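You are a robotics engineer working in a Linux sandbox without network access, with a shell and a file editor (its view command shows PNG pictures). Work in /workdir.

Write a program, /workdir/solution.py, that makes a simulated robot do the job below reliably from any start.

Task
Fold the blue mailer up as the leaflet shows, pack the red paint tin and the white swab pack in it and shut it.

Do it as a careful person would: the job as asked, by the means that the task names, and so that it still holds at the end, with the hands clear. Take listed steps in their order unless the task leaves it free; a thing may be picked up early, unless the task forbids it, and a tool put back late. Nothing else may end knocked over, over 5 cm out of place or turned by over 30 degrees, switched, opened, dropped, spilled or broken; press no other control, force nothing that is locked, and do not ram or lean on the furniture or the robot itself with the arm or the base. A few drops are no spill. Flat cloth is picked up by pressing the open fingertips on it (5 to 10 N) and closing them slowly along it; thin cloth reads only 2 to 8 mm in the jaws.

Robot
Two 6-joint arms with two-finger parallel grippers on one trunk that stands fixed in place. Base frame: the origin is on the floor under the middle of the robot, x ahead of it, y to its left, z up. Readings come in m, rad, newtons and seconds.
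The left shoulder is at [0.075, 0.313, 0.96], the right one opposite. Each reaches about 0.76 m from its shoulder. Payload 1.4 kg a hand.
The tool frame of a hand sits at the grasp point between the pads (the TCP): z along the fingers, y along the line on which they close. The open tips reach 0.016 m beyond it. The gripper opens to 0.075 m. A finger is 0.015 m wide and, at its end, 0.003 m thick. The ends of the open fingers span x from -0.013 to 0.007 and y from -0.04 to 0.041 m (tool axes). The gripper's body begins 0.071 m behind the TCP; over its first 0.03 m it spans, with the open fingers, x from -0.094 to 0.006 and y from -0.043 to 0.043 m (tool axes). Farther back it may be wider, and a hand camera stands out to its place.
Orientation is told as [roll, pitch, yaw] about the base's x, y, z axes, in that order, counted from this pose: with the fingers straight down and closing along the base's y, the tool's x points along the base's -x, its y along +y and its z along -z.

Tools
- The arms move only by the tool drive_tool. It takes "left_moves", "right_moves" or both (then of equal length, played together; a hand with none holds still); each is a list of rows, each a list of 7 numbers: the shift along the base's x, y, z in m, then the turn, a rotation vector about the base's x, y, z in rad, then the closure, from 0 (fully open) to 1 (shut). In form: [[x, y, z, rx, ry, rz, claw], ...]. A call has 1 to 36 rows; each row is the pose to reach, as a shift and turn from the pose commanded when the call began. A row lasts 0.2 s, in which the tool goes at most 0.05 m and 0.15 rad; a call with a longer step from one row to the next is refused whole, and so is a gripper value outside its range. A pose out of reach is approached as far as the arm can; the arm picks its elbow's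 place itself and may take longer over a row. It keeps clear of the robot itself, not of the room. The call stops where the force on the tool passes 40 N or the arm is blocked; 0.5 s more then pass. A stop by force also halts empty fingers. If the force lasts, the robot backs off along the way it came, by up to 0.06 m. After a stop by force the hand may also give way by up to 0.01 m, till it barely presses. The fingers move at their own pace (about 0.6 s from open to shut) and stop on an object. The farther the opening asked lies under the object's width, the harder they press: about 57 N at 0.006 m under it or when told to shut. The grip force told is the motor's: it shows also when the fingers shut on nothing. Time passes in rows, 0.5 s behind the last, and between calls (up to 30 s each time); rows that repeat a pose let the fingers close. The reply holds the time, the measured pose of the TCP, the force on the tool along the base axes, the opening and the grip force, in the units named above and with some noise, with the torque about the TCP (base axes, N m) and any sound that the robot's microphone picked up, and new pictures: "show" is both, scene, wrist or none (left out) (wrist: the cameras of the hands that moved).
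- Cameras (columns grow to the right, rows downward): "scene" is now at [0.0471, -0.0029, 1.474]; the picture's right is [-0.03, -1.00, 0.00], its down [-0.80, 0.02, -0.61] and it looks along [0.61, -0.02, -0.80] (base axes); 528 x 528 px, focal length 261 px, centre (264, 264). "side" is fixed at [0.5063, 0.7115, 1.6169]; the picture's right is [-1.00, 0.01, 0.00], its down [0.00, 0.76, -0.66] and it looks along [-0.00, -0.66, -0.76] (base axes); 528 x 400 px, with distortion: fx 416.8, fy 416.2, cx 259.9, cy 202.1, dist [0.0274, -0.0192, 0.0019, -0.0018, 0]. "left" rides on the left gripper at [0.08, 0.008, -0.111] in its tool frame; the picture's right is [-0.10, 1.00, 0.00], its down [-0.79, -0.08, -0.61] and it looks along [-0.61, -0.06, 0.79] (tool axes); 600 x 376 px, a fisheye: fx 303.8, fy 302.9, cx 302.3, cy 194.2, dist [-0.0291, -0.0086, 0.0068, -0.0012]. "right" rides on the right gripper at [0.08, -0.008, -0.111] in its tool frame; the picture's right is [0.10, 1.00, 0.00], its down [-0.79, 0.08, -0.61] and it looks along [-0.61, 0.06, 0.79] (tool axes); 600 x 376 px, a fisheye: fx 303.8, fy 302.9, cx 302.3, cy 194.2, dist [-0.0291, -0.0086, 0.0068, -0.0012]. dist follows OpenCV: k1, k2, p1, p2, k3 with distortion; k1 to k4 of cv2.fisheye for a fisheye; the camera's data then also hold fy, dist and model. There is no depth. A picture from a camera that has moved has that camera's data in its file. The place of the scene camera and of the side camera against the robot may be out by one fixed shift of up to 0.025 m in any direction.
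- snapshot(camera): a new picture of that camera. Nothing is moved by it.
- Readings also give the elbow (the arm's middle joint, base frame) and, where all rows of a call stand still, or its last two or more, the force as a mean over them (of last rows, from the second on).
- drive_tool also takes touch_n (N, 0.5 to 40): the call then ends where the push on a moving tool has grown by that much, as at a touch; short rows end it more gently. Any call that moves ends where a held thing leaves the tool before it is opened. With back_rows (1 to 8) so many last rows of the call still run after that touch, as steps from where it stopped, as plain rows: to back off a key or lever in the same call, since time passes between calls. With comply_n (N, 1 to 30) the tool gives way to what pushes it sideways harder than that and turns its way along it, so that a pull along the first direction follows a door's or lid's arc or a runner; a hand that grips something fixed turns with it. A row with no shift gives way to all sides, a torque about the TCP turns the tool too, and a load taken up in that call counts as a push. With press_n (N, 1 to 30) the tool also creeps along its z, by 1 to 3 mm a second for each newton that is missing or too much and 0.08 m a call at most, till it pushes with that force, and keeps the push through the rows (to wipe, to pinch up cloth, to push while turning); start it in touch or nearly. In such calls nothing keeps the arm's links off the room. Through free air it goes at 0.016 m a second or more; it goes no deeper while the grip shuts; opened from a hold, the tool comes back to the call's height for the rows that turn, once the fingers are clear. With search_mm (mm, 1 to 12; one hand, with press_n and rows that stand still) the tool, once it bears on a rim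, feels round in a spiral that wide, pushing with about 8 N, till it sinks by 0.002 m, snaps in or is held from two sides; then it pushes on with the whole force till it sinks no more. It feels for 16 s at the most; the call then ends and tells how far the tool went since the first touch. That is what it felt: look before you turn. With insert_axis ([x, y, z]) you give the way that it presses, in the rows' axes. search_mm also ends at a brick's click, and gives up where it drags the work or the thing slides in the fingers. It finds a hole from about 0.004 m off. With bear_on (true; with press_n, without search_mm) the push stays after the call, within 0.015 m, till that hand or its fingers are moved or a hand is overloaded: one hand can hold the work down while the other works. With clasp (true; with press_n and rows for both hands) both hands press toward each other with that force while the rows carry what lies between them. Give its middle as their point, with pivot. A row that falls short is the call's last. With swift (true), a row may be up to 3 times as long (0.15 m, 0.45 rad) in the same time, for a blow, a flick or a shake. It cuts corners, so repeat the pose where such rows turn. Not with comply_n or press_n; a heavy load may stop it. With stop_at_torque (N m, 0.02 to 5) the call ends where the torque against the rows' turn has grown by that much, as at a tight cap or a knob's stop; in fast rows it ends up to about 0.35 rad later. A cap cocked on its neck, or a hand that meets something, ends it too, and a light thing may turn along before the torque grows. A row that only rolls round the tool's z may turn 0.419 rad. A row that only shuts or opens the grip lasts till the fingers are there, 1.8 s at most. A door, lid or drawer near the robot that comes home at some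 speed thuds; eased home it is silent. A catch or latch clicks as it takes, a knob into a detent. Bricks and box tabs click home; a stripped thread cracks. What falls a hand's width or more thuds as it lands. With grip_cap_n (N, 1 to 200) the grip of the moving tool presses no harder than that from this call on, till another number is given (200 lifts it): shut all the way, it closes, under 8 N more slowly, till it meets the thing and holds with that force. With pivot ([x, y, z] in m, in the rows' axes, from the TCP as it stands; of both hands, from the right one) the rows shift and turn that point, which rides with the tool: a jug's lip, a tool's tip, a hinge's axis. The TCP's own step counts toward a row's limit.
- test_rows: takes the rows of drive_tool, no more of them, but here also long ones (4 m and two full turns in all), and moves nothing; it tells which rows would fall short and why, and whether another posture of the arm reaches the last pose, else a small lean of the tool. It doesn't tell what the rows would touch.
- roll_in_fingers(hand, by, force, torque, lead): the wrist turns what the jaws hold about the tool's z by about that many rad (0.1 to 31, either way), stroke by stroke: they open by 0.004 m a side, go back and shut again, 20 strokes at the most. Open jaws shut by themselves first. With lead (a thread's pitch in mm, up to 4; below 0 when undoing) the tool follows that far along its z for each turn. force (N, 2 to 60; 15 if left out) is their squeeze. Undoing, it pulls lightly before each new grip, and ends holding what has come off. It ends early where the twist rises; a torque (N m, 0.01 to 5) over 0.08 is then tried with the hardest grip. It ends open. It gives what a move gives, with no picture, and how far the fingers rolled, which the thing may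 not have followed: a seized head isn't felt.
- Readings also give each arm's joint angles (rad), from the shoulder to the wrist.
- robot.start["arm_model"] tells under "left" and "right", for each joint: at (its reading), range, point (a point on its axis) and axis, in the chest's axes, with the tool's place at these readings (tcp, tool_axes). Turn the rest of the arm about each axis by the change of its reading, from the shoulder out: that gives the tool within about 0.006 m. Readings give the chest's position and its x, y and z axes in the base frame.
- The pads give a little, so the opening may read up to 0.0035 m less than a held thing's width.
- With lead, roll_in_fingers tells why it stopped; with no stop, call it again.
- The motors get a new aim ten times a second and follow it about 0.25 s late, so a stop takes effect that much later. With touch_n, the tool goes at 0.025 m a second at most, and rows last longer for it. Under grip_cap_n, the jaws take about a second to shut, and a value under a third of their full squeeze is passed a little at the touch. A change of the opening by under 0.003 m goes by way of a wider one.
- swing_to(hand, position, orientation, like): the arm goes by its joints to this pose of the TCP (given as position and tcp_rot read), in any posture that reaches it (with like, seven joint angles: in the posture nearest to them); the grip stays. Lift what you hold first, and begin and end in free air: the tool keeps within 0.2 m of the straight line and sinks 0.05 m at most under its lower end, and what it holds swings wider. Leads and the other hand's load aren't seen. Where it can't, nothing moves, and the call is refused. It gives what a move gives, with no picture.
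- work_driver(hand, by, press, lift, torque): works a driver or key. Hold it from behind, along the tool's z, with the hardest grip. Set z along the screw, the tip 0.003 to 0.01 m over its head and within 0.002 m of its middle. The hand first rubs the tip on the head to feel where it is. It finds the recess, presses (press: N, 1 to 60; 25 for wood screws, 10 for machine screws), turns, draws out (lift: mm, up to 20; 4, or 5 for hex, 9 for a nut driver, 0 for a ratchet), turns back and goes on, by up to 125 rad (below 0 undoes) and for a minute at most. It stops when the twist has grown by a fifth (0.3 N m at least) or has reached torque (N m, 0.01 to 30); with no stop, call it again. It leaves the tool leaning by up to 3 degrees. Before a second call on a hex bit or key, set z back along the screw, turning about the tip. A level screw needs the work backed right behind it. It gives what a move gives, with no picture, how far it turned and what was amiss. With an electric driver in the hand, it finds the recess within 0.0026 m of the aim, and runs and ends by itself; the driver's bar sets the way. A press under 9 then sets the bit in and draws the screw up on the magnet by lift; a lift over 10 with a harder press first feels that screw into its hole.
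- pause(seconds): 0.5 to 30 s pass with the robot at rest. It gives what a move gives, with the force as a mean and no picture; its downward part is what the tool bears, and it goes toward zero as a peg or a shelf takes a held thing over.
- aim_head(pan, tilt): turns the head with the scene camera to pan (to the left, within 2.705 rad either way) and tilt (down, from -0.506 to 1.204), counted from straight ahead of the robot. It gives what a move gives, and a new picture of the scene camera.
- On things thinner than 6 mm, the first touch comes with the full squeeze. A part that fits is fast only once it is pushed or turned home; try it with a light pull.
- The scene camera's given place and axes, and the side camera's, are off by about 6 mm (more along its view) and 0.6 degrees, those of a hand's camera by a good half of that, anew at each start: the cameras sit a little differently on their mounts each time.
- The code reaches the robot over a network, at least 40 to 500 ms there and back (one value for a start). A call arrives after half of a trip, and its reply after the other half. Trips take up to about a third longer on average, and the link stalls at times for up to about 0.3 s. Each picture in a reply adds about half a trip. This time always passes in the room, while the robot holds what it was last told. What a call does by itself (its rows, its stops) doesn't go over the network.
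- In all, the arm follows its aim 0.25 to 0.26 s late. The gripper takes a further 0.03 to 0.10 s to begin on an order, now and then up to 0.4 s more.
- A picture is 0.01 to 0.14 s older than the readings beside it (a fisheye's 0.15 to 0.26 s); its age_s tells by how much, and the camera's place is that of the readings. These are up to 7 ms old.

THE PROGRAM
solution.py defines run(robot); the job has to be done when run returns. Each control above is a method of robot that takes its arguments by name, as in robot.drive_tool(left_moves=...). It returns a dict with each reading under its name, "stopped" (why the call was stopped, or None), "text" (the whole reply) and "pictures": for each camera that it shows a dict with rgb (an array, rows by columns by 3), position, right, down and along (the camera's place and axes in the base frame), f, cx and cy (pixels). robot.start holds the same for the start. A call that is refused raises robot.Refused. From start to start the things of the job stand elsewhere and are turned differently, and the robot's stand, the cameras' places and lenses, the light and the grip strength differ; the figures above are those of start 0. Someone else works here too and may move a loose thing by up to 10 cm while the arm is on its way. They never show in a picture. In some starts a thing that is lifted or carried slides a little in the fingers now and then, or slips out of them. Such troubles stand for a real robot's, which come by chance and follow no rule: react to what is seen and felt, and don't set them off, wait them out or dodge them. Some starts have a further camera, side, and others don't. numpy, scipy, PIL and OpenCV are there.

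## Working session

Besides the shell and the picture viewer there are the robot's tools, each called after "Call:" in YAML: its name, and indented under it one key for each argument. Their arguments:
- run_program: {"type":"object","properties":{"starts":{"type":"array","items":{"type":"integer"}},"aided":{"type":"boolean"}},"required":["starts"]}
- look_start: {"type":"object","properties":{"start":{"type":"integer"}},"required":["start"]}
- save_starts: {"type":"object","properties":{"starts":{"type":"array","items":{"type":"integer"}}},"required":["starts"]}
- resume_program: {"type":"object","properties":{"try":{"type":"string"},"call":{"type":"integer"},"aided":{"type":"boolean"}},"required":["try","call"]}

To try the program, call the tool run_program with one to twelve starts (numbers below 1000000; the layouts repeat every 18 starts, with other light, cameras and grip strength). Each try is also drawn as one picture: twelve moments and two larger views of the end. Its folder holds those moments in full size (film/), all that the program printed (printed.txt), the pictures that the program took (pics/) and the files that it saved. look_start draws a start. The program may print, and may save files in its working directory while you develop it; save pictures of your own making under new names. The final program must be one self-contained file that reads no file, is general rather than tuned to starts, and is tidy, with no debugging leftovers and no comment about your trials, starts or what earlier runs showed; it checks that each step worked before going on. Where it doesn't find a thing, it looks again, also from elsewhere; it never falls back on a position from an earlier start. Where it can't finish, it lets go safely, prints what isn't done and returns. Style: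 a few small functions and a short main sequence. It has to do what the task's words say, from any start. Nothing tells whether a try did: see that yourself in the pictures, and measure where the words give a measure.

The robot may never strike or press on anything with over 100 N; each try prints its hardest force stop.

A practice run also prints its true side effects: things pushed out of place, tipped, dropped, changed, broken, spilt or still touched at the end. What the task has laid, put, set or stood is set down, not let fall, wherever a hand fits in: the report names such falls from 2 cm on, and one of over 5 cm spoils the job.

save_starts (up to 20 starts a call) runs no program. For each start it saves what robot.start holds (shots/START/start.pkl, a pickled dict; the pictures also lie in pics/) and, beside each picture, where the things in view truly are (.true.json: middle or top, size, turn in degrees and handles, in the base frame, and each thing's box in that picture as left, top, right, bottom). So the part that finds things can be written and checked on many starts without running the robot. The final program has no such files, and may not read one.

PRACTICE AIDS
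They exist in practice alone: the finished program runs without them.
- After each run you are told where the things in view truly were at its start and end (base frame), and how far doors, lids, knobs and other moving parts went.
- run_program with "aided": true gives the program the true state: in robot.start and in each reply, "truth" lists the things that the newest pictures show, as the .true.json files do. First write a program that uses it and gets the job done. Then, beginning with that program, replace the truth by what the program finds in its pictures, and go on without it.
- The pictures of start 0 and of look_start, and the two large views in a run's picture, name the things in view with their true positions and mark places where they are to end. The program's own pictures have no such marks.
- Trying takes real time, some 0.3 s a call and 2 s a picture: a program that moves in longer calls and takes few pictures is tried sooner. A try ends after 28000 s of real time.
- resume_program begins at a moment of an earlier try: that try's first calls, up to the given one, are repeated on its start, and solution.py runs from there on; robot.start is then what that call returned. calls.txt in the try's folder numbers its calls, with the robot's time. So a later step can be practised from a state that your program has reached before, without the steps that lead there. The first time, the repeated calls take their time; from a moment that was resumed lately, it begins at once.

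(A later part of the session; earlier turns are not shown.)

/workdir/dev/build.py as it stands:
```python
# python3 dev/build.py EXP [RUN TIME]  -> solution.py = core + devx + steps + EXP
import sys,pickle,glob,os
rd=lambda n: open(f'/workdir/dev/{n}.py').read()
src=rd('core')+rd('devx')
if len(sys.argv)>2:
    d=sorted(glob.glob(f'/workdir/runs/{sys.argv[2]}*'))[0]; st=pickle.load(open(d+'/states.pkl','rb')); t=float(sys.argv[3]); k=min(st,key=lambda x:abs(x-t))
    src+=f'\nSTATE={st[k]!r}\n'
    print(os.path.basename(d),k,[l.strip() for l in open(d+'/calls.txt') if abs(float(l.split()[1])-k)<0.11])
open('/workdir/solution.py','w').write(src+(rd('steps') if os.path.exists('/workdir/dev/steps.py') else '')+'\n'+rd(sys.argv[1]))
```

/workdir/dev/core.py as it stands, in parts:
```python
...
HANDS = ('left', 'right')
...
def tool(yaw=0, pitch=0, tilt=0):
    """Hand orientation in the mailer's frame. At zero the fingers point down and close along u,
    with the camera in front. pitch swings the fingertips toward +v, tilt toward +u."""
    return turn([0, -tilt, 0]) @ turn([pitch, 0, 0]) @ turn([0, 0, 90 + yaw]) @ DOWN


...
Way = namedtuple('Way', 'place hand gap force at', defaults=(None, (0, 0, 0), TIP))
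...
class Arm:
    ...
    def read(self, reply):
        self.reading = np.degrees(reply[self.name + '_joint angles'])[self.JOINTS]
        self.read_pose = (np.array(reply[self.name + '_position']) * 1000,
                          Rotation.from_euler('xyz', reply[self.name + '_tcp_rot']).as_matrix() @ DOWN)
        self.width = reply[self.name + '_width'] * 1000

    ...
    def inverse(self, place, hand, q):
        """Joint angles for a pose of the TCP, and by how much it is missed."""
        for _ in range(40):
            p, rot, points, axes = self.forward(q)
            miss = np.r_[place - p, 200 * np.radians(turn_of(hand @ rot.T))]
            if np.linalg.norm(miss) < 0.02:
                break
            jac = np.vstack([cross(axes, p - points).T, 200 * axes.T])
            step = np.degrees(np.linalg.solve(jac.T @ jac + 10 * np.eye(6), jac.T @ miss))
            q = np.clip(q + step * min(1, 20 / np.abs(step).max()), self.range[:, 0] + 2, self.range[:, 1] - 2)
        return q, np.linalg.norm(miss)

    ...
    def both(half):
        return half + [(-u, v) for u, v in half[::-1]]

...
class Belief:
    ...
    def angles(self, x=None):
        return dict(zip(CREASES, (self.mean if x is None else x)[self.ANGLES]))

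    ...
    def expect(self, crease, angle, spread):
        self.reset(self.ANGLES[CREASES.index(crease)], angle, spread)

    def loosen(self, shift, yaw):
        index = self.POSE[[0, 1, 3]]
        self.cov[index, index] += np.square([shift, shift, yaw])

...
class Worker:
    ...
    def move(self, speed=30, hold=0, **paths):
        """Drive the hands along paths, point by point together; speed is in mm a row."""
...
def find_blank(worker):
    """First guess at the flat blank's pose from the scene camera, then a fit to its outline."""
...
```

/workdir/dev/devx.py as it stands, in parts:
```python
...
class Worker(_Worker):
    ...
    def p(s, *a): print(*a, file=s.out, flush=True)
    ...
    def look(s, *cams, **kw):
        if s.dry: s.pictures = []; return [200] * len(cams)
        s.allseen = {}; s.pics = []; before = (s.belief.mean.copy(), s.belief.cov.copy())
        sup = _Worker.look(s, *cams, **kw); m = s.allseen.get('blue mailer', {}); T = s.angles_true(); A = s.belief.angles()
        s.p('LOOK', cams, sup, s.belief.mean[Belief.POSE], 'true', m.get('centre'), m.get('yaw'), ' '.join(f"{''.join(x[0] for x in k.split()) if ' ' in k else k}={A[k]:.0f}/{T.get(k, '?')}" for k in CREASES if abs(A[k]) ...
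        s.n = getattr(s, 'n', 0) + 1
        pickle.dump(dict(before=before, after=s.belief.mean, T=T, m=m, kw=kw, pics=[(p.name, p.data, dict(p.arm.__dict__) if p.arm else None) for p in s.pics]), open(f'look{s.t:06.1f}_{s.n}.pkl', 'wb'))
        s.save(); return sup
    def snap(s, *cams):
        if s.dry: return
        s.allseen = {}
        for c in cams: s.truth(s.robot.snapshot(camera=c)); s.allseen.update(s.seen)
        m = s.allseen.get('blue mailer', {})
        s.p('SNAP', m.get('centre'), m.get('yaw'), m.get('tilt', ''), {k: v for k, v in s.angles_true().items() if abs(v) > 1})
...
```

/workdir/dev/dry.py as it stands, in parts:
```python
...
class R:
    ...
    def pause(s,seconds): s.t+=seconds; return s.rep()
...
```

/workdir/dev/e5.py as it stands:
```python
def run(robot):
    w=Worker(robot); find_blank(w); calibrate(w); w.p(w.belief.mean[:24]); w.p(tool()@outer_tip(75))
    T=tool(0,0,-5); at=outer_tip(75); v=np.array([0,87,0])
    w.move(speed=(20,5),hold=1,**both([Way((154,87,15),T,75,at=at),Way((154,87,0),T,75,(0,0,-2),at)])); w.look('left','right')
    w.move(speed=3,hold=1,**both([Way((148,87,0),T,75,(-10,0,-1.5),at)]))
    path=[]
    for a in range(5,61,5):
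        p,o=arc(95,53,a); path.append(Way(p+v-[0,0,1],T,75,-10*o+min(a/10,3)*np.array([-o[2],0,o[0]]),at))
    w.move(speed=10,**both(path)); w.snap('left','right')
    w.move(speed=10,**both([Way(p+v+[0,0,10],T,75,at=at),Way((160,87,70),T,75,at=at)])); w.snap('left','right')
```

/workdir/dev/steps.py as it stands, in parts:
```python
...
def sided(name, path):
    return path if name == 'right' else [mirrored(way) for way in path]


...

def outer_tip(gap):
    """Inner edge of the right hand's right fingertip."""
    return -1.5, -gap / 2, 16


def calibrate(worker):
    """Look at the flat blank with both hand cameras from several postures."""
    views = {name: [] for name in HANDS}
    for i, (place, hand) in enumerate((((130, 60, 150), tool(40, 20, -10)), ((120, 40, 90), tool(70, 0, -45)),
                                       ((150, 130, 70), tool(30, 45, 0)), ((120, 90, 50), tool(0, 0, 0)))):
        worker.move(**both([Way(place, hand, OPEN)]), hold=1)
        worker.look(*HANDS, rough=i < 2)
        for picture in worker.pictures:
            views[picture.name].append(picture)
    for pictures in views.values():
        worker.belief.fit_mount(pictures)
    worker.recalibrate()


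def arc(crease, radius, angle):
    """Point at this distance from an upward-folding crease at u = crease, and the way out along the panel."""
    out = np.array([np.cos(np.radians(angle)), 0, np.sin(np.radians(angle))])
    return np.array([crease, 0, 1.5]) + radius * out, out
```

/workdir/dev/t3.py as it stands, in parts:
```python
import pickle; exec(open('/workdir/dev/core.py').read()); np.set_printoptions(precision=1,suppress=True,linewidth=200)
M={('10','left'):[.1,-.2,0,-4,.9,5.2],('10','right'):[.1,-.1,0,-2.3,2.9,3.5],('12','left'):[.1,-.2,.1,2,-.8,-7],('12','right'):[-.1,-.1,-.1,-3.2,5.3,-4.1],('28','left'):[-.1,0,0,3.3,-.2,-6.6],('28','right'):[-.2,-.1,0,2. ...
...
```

```bash
cd /workdir; cat $(ls -d runs/* | tail -1)/out.txt | cut -c1-200; python3 dev/mon.py last 3 0.8 left@-3: right@-3:
```

```text
FIND True [337.8  -7.2 740.1 -75.6] [0.344, -0.004, 0.741] -76.0
t=4.6 l at [-130.8   59.5  150.7] err [-0.8 -0.4  0.7] F [-1.8 -1.1 -0. ] w75.0 
t=4.6 r at [130.4  59.1 148.7] err [ 0.4 -0.8 -1.3] F [-0.2 -0.4 -1.7] w75.0 
LOOK ('left', 'right') [192, 200] [348.  -11.3 745.2 -75.3] true [0.344, -0.004, 0.741] -76.0 
t=10.7 l at [-120.9   38.8   89.2] err [-0.9 -1.1 -0.7] F [-0.2  0.8 -1.5] w75.0 
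t=10.7 r at [120.3  40.1  90.2] err [ 0.3 -0.1  0.1] F [ 1.8  4.3 -0.3] w75.0 
LOOK ('left', 'right') [213, 211] [351.4  -4.9 740.4 -75.4] true [0.344, -0.004, 0.741] -76.0 
t=17.6 l at [-149.9  129.5   70. ] err [ 0.2 -0.4  0.1] F [ 2.   0.9 -0.9] w75.0 
t=17.6 r at [149.3 129.6  70.1] err [-0.6 -0.6 -0.1] F [-0.8  1.3 -0.8] w75.0 
LOOK ('left', 'right') [108, 110] [352.1  -3.6 738.7 -75.4] true [0.344, -0.004, 0.741] -76.0 
t=22.9 l at [-120.3   89.    49.9] err [-0.2 -0.9 -0.1] F [ 2.3  1.8 -0.5] w75.0 
t=22.9 r at [120.9  84.3  42. ] err [ 1.  -6.  -8.1] F [ 1.5 -6.8  0.3] w75.0 
LOOK ('left', 'right') [106, 7] [350.1  -3.9 741.4 -75.3] true [0.344, -0.004, 0.741] -76.0 
[ 0.1 -0.2 -0.  -3.3  0.6  6.1 -2.3 -0.1  0.1  2.   2.5 -0.8  0.  -0.  -0.1 -2.3  3.5  2.6  3.5 -1.4  0.6 -6.5 -0.   1.7]
[ 37.5   1.5 -16. ]
t=27.4 l at [-155.2   85.5   -1. ] err [-1.1 -1.4 -1. ] F [-0.6 -0.3 -4.9] w75.0 
t=27.4 r at [156.7  67.9   5.1] err [  2.8 -19.3   5.1] F [-0.3  9.9 -6.5] w74.9 
LOOK ('left', 'right') [76, 53] [352.2  -3.2 740.6 -75.3] true [0.344, -0.004, 0.742] -76.0 
t=31.3 l at [-99.4  85.9   3.9] err [48.8 -0.7  3.9] F [2.4 1.5 1.1] w75.0 
t=31.3 r at [86.2 73.9  5.6] err [-61.6 -13.6   5.5] F [-2.4  2.6 -2. ] w75.0 
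t=34.7 l at [-84.8  83.5  38.6] err [36.7 -3.3 -7.8] F [ 3.8  2.6 -0.1] w74.9 
t=34.7 r at [72.8 73.  21.7] err [-48.5 -14.2 -24.8] F [-2.4 -0.8 -0.5] w74.9 
SNAP [0.349, -0.04, 0.742] -76.0 0 {'left back ear': 1.2}
t=39.4 l at [-160.5   86.7   67.3] err [-0.4 -0.2 -2.7] F [-1.1 -2.8  0.2] w75.0 
t=39.4 r at [162.1  83.6  67.3] err [ 2.1 -3.7 -2.8] F [0.1 5.4 1.4] w75.0 
SNAP [0.349, -0.04, 0.742] -76.0 0 {'left back ear': 1.2}
```

View /workdir/pics/a.png

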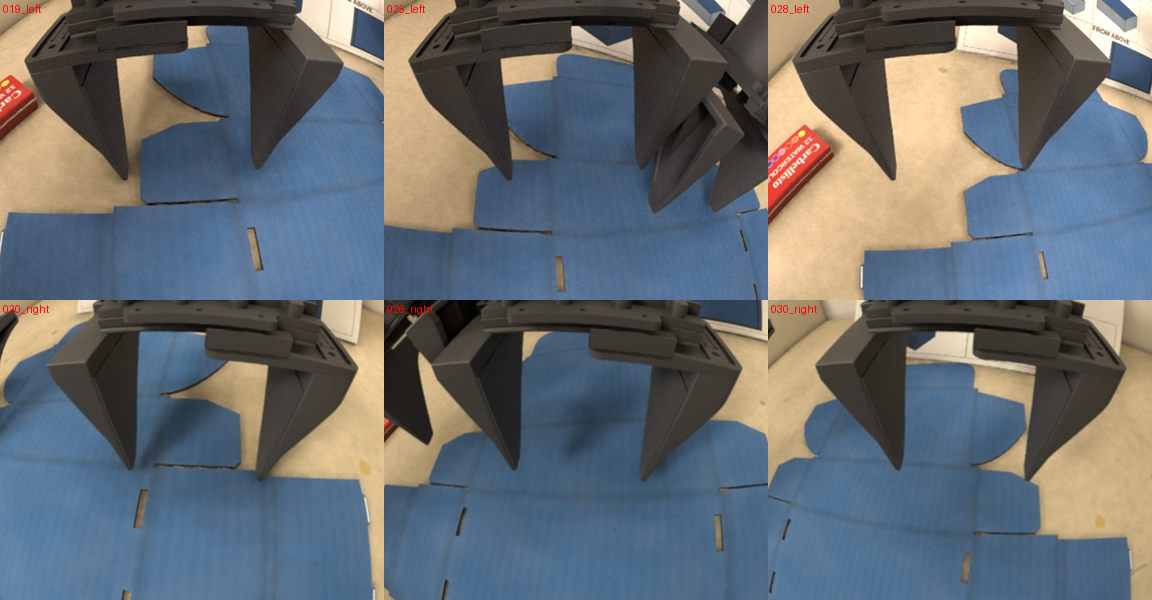

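```bash
cd /workdir; python3 - <<'E'
s=open('dev/core.py').read()
s=s.replace('''            q = np.clip(q + step * min(1, 20 / np.abs(step).max()), self.range[:, 0] + 2, self.range[:, 1] - 2)
''','''            q = np.clip(q + step * min(1, 20 / np.abs(step).max()), low, high)
''')
s=s.replace('''        """Joint angles for a pose of the TCP, and by how much it is missed."""
''','''        """True joint angles for a pose of the TCP, and by how much it is missed."""
        low, high = (self.range + [3, -3]).T + self.offset
''')
open('dev/core.py','w').write(s)
s=open('dev/steps.py').read()
s=s.replace("((120, 90, 50), tool(0, 0, 0))","((130, 90, 70), tool(0, 15, 0))").replace('''def outer_tip(gap):
    """Inner edge of the right hand's right fingertip."""
    return -1.5, -gap / 2, 16''','''def outer_tip(gap):
    """Inner front corner of the right hand's right fingertip."""
    return 5, -gap / 2, 16''')
open('dev/steps.py','w').write(s)
s=open('dev/e5.py').read().replace("tool(0,0,-5)","tool(0,14,-5)").replace("87,","82,")
s=s.replace("find_blank(w); calibrate(w); w.p(w.belief.mean[:24]); w.p(tool()@outer_tip(75))","w.move(**both([Way((140,90,70),tool(0,15,0))]))")
open('dev/e5.py','w').write(s)
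E
python3 dev/build.py e5 019 17.6; grep -n . runs/019*/calls.txt | sed -n 8,14p
```

```text
019_start10 17.6 ['8 17.6 s drive_tool']
8:8 17.6 s drive_tool
9:9 18.1 s snapshot
10:10 19.0 s snapshot
11:11 22.9 s drive_tool
12:12 23.4 s snapshot
13:13 24.2 s snapshot
14:14 27.4 s drive_tool
```

```bash
cd /workdir; sed -i "s/tool(0,15,0))\]))/tool(0,15,0))])); w.look('left','right')/" dev/e5.py; python3 dev/build.py e5 019 17.6
```

```text
019_start10 17.6 ['8 17.6 s drive_tool']
```

Call:
resume_program:
  try: "019_start10"
  call: 10
  aided: true

```text
start 10: the program ran to its end; ended at 40 s after 13 calls; force stops 0; side effects: none; picture: runs/020_start10/film.png
truly, at the start (base frame, m): blue mailer middle [0.344, -0.004, 0.741], turned -76.0 degrees; red paint tin middle [0.382, 0.308, 0.749], turned 156.0 degrees; blue mailer inside top [0.348, -0.003, 0.743], turned -76.0 degrees; white swab pack middle [0.27, -0.332, 0.75], turned -10.0 degrees; blue mailer right wall top middle [0.385, -0.166, 0.741], turned to 0.0 degrees (shut 90.0, open 0.0); blue mailer right inner wall middle [0.394, -0.2, 0.741], turned to 0.0 degrees (shut 90.0, open 0.0); blue mailer right outer wall middle [0.376, -0.131, 0.741], turned to -0.0 degrees (shut 90.0, open 0.0); blue mailer right front ear middle [0.287, -0.144, 0.741], turned to -0.0 degrees (shut 90.0, open 0.0); blue mailer right back ear middle [0.461, -0.1, 0.741], turned to 0.0 degrees (shut 90.0, open 0.0); blue mailer left front ear middle [0.227, 0.091, 0.741], turned to -0.0 degrees (shut 90.0, open 0.0); blue mailer left outer wall middle [0.312, 0.123, 0.741], turned to -0.0 degrees (shut 90.0, open 0.0); blue mailer left wall top middle [0.303, 0.157, 0.741], turned to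 0.0 degrees (shut 90.0, open 0.0); blue mailer front wall middle [0.256, -0.027, 0.741], turned to 0.0 degrees (shut 90.0, open 0.0); blue mailer left inner wall middle [0.294, 0.192, 0.741], turned to 0.0 degrees (shut 90.0, open 0.0); blue mailer left back ear middle [0.402, 0.135, 0.741], turned to 0.0 degrees (shut 90.0, open 0.0); blue mailer back wall middle [0.433, 0.018, 0.741], turned to -0.0 degrees (shut 90.0, open 0.0)
truly, at the end (base frame, m): blue mailer middle [0.336, -0.002, 0.742], turned -75.0 degrees; red paint tin middle [0.382, 0.308, 0.749], turned 156.0 degrees; blue mailer inside top [0.34, -0.001, 0.743], turned -75.0 degrees; white swab pack middle [0.27, -0.332, 0.75], turned -10.0 degrees; blue mailer left back ear middle [0.393, 0.136, 0.754], turned to 27.4 degrees (shut 90.0, open 0.0); blue mailer right back ear middle [0.454, -0.095, 0.748], turned to 13.9 degrees (shut 90.0, open 0.0); blue mailer right outer wall middle [0.37, -0.128, 0.742], turned to -0.0 degrees (shut 90.0, open 0.0); blue mailer left outer wall middle [0.303, 0.125, 0.742], turned to -0.0 degrees (shut 90.0, open 0.0); blue mailer left lid wing middle [0.484, 0.152, 0.742], turned to 0.0 degrees (shut 90.0, open 0.0); blue mailer right wall top middle [0.379, -0.163, 0.741], turned to 0.0 degrees (shut 90.0, open 0.0); blue mailer right lid wing middle [0.54, -0.063, 0.742], turned to 0.0 degrees (shut 90.0, open 0.0); blue mailer left wall top middle [0.293, 0.16, 0.742], turned to -0.0 degrees (shut 90.0, open 0.0); blue mailer right inner wall middle [0.388, -0.197, 0.742], turned to 0.0 degrees (shut 90.0, open 0.0); blue mailer left inner wall middle [0.284, 0.194, 0.742], turned to -0.0 degrees (shut 90.0, open 0.0); blue mailer back wall middle [0.425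, 0.022, 0.742], turned to -0.0 degrees (shut 90.0, open 0.0); blue mailer lid middle [0.512, 0.045, 0.741], turned to 0.0 degrees (shut 90.0, open 0.0)
truly, parts that move: blue mailer right wall top turns from 90 (shut) to 0 (open) degrees: 0 at the start, 0 to 0 on the way, 0 at the end; blue mailer right inner wall turns from 90 (shut) to 0 (open) degrees: 0 at the start, 0 to 0 on the way, 0 at the end; blue mailer right outer wall turns from 90 (shut) to 0 (open) degrees: -0 at the start, -0 to -0 on the way, -0 at the end; blue mailer right front ear turns from 90 (shut) to 0 (open) degrees: -0 at the start, -0 to -0 on the way, -0 at the end; blue mailer right back ear turns from 90 (shut) to 0 (open) degrees: 0 at the start, 0 to 34.2 on the way, 13.9 at the end; blue mailer left front ear turns from 90 (shut) to 0 (open) degrees: -0 at the start, -0 to -0 on the way, -0 at the end; blue mailer left outer wall turns from 90 (shut) to 0 (open) degrees: -0 at the start, -0 to -0 on the way, -0 at the end; blue mailer left wall top turns from 90 (shut) to 0 (open) degrees: 0 at the start, 0 to 0 on the way, -0 at the end
```

```bash
cd /workdir; cat $(ls -d runs/* | tail -1)/out.txt | cut -c1-200; python3 dev/mon.py last 3 0.7 left@-3: right@-3:
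```

```text
t=21.6 l at [-140.3   88.6   69.3] err [-0.2 -1.3 -0.7] F [3.7 3.7 0.5] w75.0 
t=21.6 r at [138.8  89.2  70.5] err [-1.1 -1.1  0.3] F [0.  0.4 0.6] w75.0 
LOOK ('left', 'right') [120, 121] [352.2  -3.3 739.2 -75.3] true [0.344, -0.004, 0.741] -76.0 
t=26.6 l at [-155.   77.   -0.] err [-0.9 -4.9 -0. ] F [ 0.5  2.  -5.5] w75.0 
t=26.6 r at [152.5  77.9   2.1] err [-1.4 -4.3  2. ] F [-0.7  1.4 -6.3] w75.0 
LOOK ('left', 'right') [88, 79] [351.8  -2.7 740.5 -75.3] true [0.344, -0.004, 0.741] -76.0 
t=30.5 l at [-150.3   70.1    0.2] err [ -2.1 -11.6   0.3] F [10.7 -1.5 -0.1] w75.0 
t=30.5 r at [142.2  74.7   1.5] err [-5.5 -7.8  1.2] F [-11.3   5.6  -1.6] w75.0 
t=34.0 l at [-129.4   68.    45.5] err [ -7.9 -13.8  -0.9] F [10.9  2.4 -8.4] w75.0 
t=34.0 r at [130.4  71.5  35. ] err [  9.1 -10.7 -11.4] F [-9.5 -1.5 -4. ] w75.0 
SNAP [0.336, -0.001, 0.742] -75.0 0 {'right back ear': 34.2, 'left back ear': 55.9}
t=38.1 l at [-160.1   81.8   68.7] err [ 0.  -0.1 -1.3] F [-3.  -3.5  1. ] w75.0 
t=38.1 r at [159.6  81.5  67.7] err [-0.3 -0.8 -2.4] F [-0.2 -1.1  0.2] w75.0 
SNAP [0.336, -0.002, 0.742] -75.0 0 {'left back ear': 27.4, 'right back ear': 13.9}
```

View /workdir/pics/a.png

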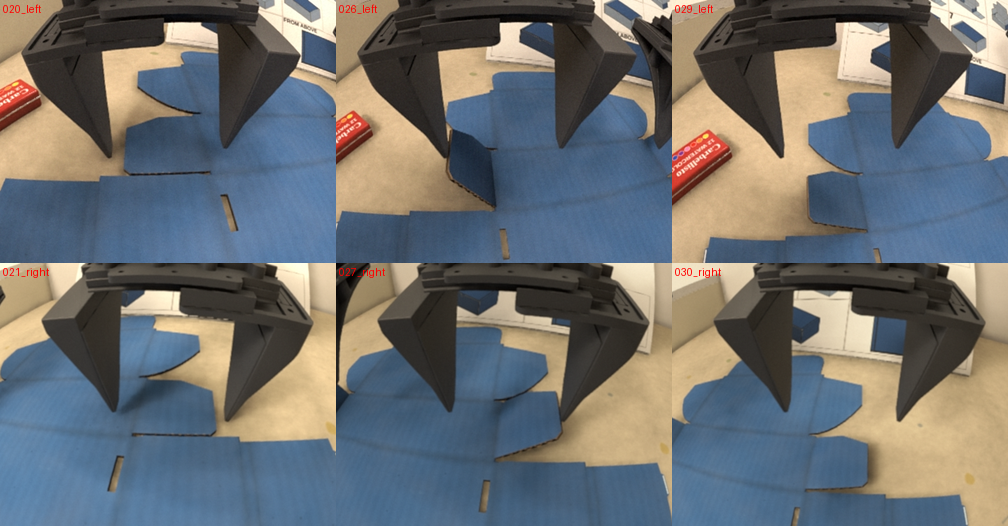

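```bash
cd /workdir
cat >> dev/steps.py <<'E'


def sweep(crease, length, v, first, last, hand, depth=12, push=3):
    """Path on which closed fingertips, set under a raised flap, carry it round its crease."""
    path, flush = [], 100 - np.degrees(np.arcsin(-hand[0, 2]))
    for angle in np.linspace(first, last, 2 + int(abs(last - first) / 10)):
        edge, out = arc(crease, length, angle)
        inward = np.array([-out[2], 0, out[0]])
        along = arc(0, 0, max(angle, flush))[1]
        path.append(Way(edge - 1.5 * inward - depth * along + [0, v, 0], hand, 0, push * inward, (5, 3, 16)))
    return path
E
cat > dev/e5.py <<'E'
def run(robot):
    w=Worker(robot); B=w.belief; B.loosen(6,1.5); B.expect('left back ear',30,15); B.expect('right back ear',30,15); w.look('left','right',rough=True)
    T=tool(0,14,-25); A=B.angles(); P={}
    for h in HANDS:
        s=sweep(95,53,88,A[h+' back ear'],100,T,10); P[h]=sided(h,[Way((160,88,30),T,0),s[0]._replace(place=s[0].place+[8,0,0],force=(0,0,0))]+s)
    w.move(speed=(30,10,8),**P); w.snap('left','right'); prev=100
    for a in (100,130,160):
        if a>100: w.move(speed=10,**both(sweep(95,53,88,prev-55,a,T,10))); w.snap('left','right')
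        w.move(speed=10,**both(sweep(95,53,88,a,a-60,T,10,0))); w.snap('left','right'); prev=a
    w.move(**both([Way((150,88,90),T,0)])); w.snap('left','right'); robot.pause(seconds=20); w.snap('left','right')
E
python3 dev/build.py e5 020 38.1; tail -3 runs/020*/calls.txt
```

```text
020_start10 38.1 ['21 38.1 s drive_tool']
21 38.1 s drive_tool
22 38.6 s snapshot
23 39.4 s snapshot
```

Call:
resume_program:
  try: "020_start10"
  call: 21
  aided: true

```text
start 10: the program ran to its end; ended at 96 s after 26 calls; force stops 0; side effects: none; picture: runs/021_start10/film.png
truly, at the start (base frame, m): blue mailer middle [0.344, -0.004, 0.741], turned -76.0 degrees; red paint tin middle [0.382, 0.308, 0.749], turned 156.0 degrees; blue mailer inside top [0.348, -0.003, 0.743], turned -76.0 degrees; white swab pack middle [0.27, -0.332, 0.75], turned -10.0 degrees; blue mailer right wall top middle [0.385, -0.166, 0.741], turned to 0.0 degrees (shut 90.0, open 0.0); blue mailer right inner wall middle [0.394, -0.2, 0.741], turned to 0.0 degrees (shut 90.0, open 0.0); blue mailer right outer wall middle [0.376, -0.131, 0.741], turned to -0.0 degrees (shut 90.0, open 0.0); blue mailer right front ear middle [0.287, -0.144, 0.741], turned to -0.0 degrees (shut 90.0, open 0.0); blue mailer right back ear middle [0.461, -0.1, 0.741], turned to 0.0 degrees (shut 90.0, open 0.0); blue mailer left front ear middle [0.227, 0.091, 0.741], turned to -0.0 degrees (shut 90.0, open 0.0); blue mailer left outer wall middle [0.312, 0.123, 0.741], turned to -0.0 degrees (shut 90.0, open 0.0); blue mailer left wall top middle [0.303, 0.157, 0.741], turned to 0.0 degrees (shut 90.0, open 0.0); blue mailer front wall middle [0.256, -0.027, 0.741], turned to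 0.0 degrees (shut 90.0, open 0.0); blue mailer left inner wall middle [0.294, 0.192, 0.741], turned to 0.0 degrees (shut 90.0, open 0.0); blue mailer left back ear middle [0.402, 0.135, 0.741], turned to 0.0 degrees (shut 90.0, open 0.0); blue mailer back wall middle [0.433, 0.018, 0.741], turned to -0.0 degrees (shut 90.0, open 0.0)
truly, at the end (base frame, m): blue mailer middle [0.335, 0.0, 0.742], turned -74.0 degrees; red paint tin middle [0.382, 0.308, 0.749], turned 156.0 degrees; blue mailer inside top [0.339, 0.001, 0.743], turned -74.0 degrees; white swab pack middle [0.27, -0.332, 0.75], turned -10.0 degrees; blue mailer left back ear middle [0.395, 0.115, 0.768], turned to 93.2 degrees (shut 90.0, open 0.0); blue mailer right back ear middle [0.448, -0.063, 0.768], turned to 94.2 degrees (shut 90.0, open 0.0); blue mailer right wall top middle [0.382, -0.16, 0.742], turned to 0.0 degrees (shut 90.0, open 0.0); blue mailer left wall top middle [0.288, 0.16, 0.742], turned to 0.0 degrees (shut 90.0, open 0.0); blue mailer right outer wall middle [0.372, -0.125, 0.742], turned to 0.0 degrees (shut 90.0, open 0.0); blue mailer left outer wall middle [0.298, 0.126, 0.742], turned to 0.0 degrees (shut 90.0, open 0.0); blue mailer right inner wall middle [0.392, -0.194, 0.742], turned to 0.0 degrees (shut 90.0, open 0.0); blue mailer left inner wall middle [0.278, 0.194, 0.742], turned to 0.0 degrees (shut 90.0, open 0.0); blue mailer left lid wing middle [0.478, 0.158, 0.742], turned to 0.2 degrees (shut 90.0, open 0.0); blue mailer right lid wing middle [0.541, -0.055, 0.742], turned to 0.0 degrees (shut 90.0, open 0.0); blue mailer back wall middle [0.423, 0.026, 0.742], turned to -0.0 degrees (shut 90.0, open 0.0); blue mailer right front ear middle [0.283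, -0.142, 0.742], turned to 0.0 degrees (shut 90.0, open 0.0)
truly, parts that move: blue mailer right wall top turns from 90 (shut) to 0 (open) degrees: 0 at the start, 0 to 0 on the way, 0 at the end; blue mailer right inner wall turns from 90 (shut) to 0 (open) degrees: 0 at the start, 0 to 0 on the way, 0 at the end; blue mailer right outer wall turns from 90 (shut) to 0 (open) degrees: -0 at the start, -0 to -0 on the way, 0 at the end; blue mailer right front ear turns from 90 (shut) to 0 (open) degrees: -0 at the start, -0 to -0 on the way, 0 at the end; blue mailer right back ear turns from 90 (shut) to 0 (open) degrees: 0 at the start, 0 to 169.8 on the way, 94.2 at the end; blue mailer left front ear turns from 90 (shut) to 0 (open) degrees: -0 at the start, -0 to -0 on the way, -0 at the end; blue mailer left outer wall turns from 90 (shut) to 0 (open) degrees: -0 at the start, -0 to 0.2 on the way, 0 at the end; blue mailer left wall top turns from 90 (shut) to 0 (open) degrees: 0 at the start, 0 to 0 on the way, 0 at the end
```

```bash
cd /workdir; cat $(ls -d runs/* | tail -1)/out.txt | cut -c1-200; python3 dev/mon.py last 4 0.6 right@1:9
```

```text
LOOK ('left', 'right') [153, 149] [344.4  -0.8 739.9 -74.8] true [0.336, -0.002, 0.742] -75.0 lbe=27/27.4 rbe=15/13.9
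t=47.4 l at [-80.6  87.3  49.1] err [ 8.5 -0.5  5. ] F [ 2.4  1.9 -0.9] w0.0 
t=47.4 r at [76.2 88.1 49.3] err [-12.7  -0.2   5. ] F [-0.8  2.6 -0.4] w0.0 
SNAP [0.332, 0.004, 0.742] -74.0 0 {'right back ear': 99.0, 'left back ear': 114.0}
t=51.4 l at [-135.5   86.    22.4] err [-1.3 -1.9 -2.2] F [-0.9 -0.1 -2.1] w0.0 
t=51.4 r at [133.9  87.3  25. ] err [-0.3 -0.9  0.1] F [ 0.1  0.6 -1.5] w0.0 
SNAP [0.333, 0.002, 0.741] -74.0 0 {'left back ear': 61.7, 'right back ear': 52.4}
t=55.9 l at [-61.6  88.2  37.2] err [7.  0.3 1.9] F [ 2.6  0.1 -1.8] w0.0 
t=55.9 r at [58.4 85.4 35.7] err [-10.1  -2.9   0.2] F [-0.3  0.7 -2.4] w0.0 
SNAP [0.334, 0.001, 0.741] -73.0 0 {'right back ear': 130.4, 'left back ear': 137.8}
t=60.0 l at [-113.    87.    39.9] err [-0.8 -0.9 -1.1] F [-2.  -2.2  1.2] w0.0 
t=60.0 r at [111.4  88.3  41.6] err [-0.7  0.   0.4] F [ 0.4 -0.7 -1.5] w0.0 
SNAP [0.334, 0.001, 0.742] -73.0 0 {'left back ear': 75.7, 'right back ear': 71.1}
t=64.7 l at [-54.7  85.6  13.8] err [ 0.5 -2.4 -3.8] F [ 2.7  2.9 -1.5] w0.0 
t=64.7 r at [50.9 82.3 11.7] err [-4.1 -5.9 -6. ] F [-0.9  0.2 -1.5] w0.0 
SNAP [0.334, 0.0, 0.741] -74.0 0 {'right back ear': 169.8, 'left back ear': 167.6}
t=68.6 l at [-90.4  87.   42.5] err [-1.3 -0.9 -1.5] F [-1.4 -1.9  2. ] w0.0 
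t=68.6 r at [89.2 89.6 43.2] err [ 0.2  1.3 -1.1] F [ 1.1 -0.8  0.9] w0.0 
SNAP [0.335, 0.0, 0.742] -74.0 0 {'left back ear': 102.5, 'right back ear': 94.2}
t=71.6 l at [-150.9   87.1   89. ] err [-0.8 -0.8 -0.9] F [-1.9 -2.2  1.6] w0.0 
t=71.6 r at [150.5  89.4  88. ] err [ 0.5  1.1 -2.2] F [-0.2 -3.8  1.2] w0.0 
SNAP [0.335, 0.0, 0.742] -74.0 0 {'left back ear': 93.2, 'right back ear': 94.2}
SNAP [0.335, 0.0, 0.742] -74.0 0 {'left back ear': 93.2, 'right back ear': 94.2}
```

View /workdir/pics/a.png

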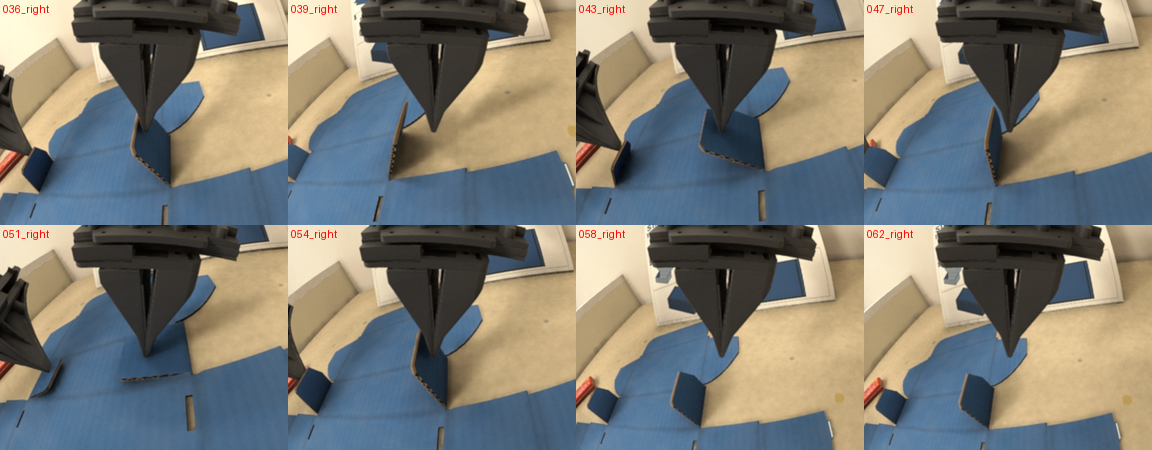

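```bash
cd /workdir; wc dev/*.py; ls; ls runs | tail -30
```

```text
    9    42   634 dev/build.py
    7    19   440 dev/build0.py
   42   128  2770 dev/cal.py
   41   112  2290 dev/cal2.py
   22    76  1617 dev/cal3.py
   22    79  1482 dev/cal4.py
   24    59  1223 dev/cam.py
  529  3339 27418 dev/core.py
   62   474  4041 dev/devx.py
   26    75  1288 dev/dry.py
   20    60  1119 dev/e1.py
   12    39   767 dev/e2.py
   14    38   820 dev/e3.py
   17    64  1043 dev/e4.py
   10    41   777 dev/e5.py
   49   122  3068 dev/fit0.py
   17    48   938 dev/fric.py
   33    90  1660 dev/kin.py
  146   654 10224 dev/lib0.py
   23   132  1436 dev/mon.py
   52   272  2108 dev/steps.py
   16    65  1058 dev/stiff.py
   18    67  1192 dev/t1.py
    8    34   626 dev/t2.py
    7    27   768 dev/t3.py
 1226  6156 70807 total
dev
pics
runs
shots
solution.py
start0
002_start0
003_start0
004_start13
005_start13
006_start13
007_start13
008_start13
009_start13
010_start10
011_start10
012_start10
013_start10
014_start10
015_start10
016_start10
017_start10
018_start10
018_start12
018_start28
019_start10
020_start10
021_start10
```

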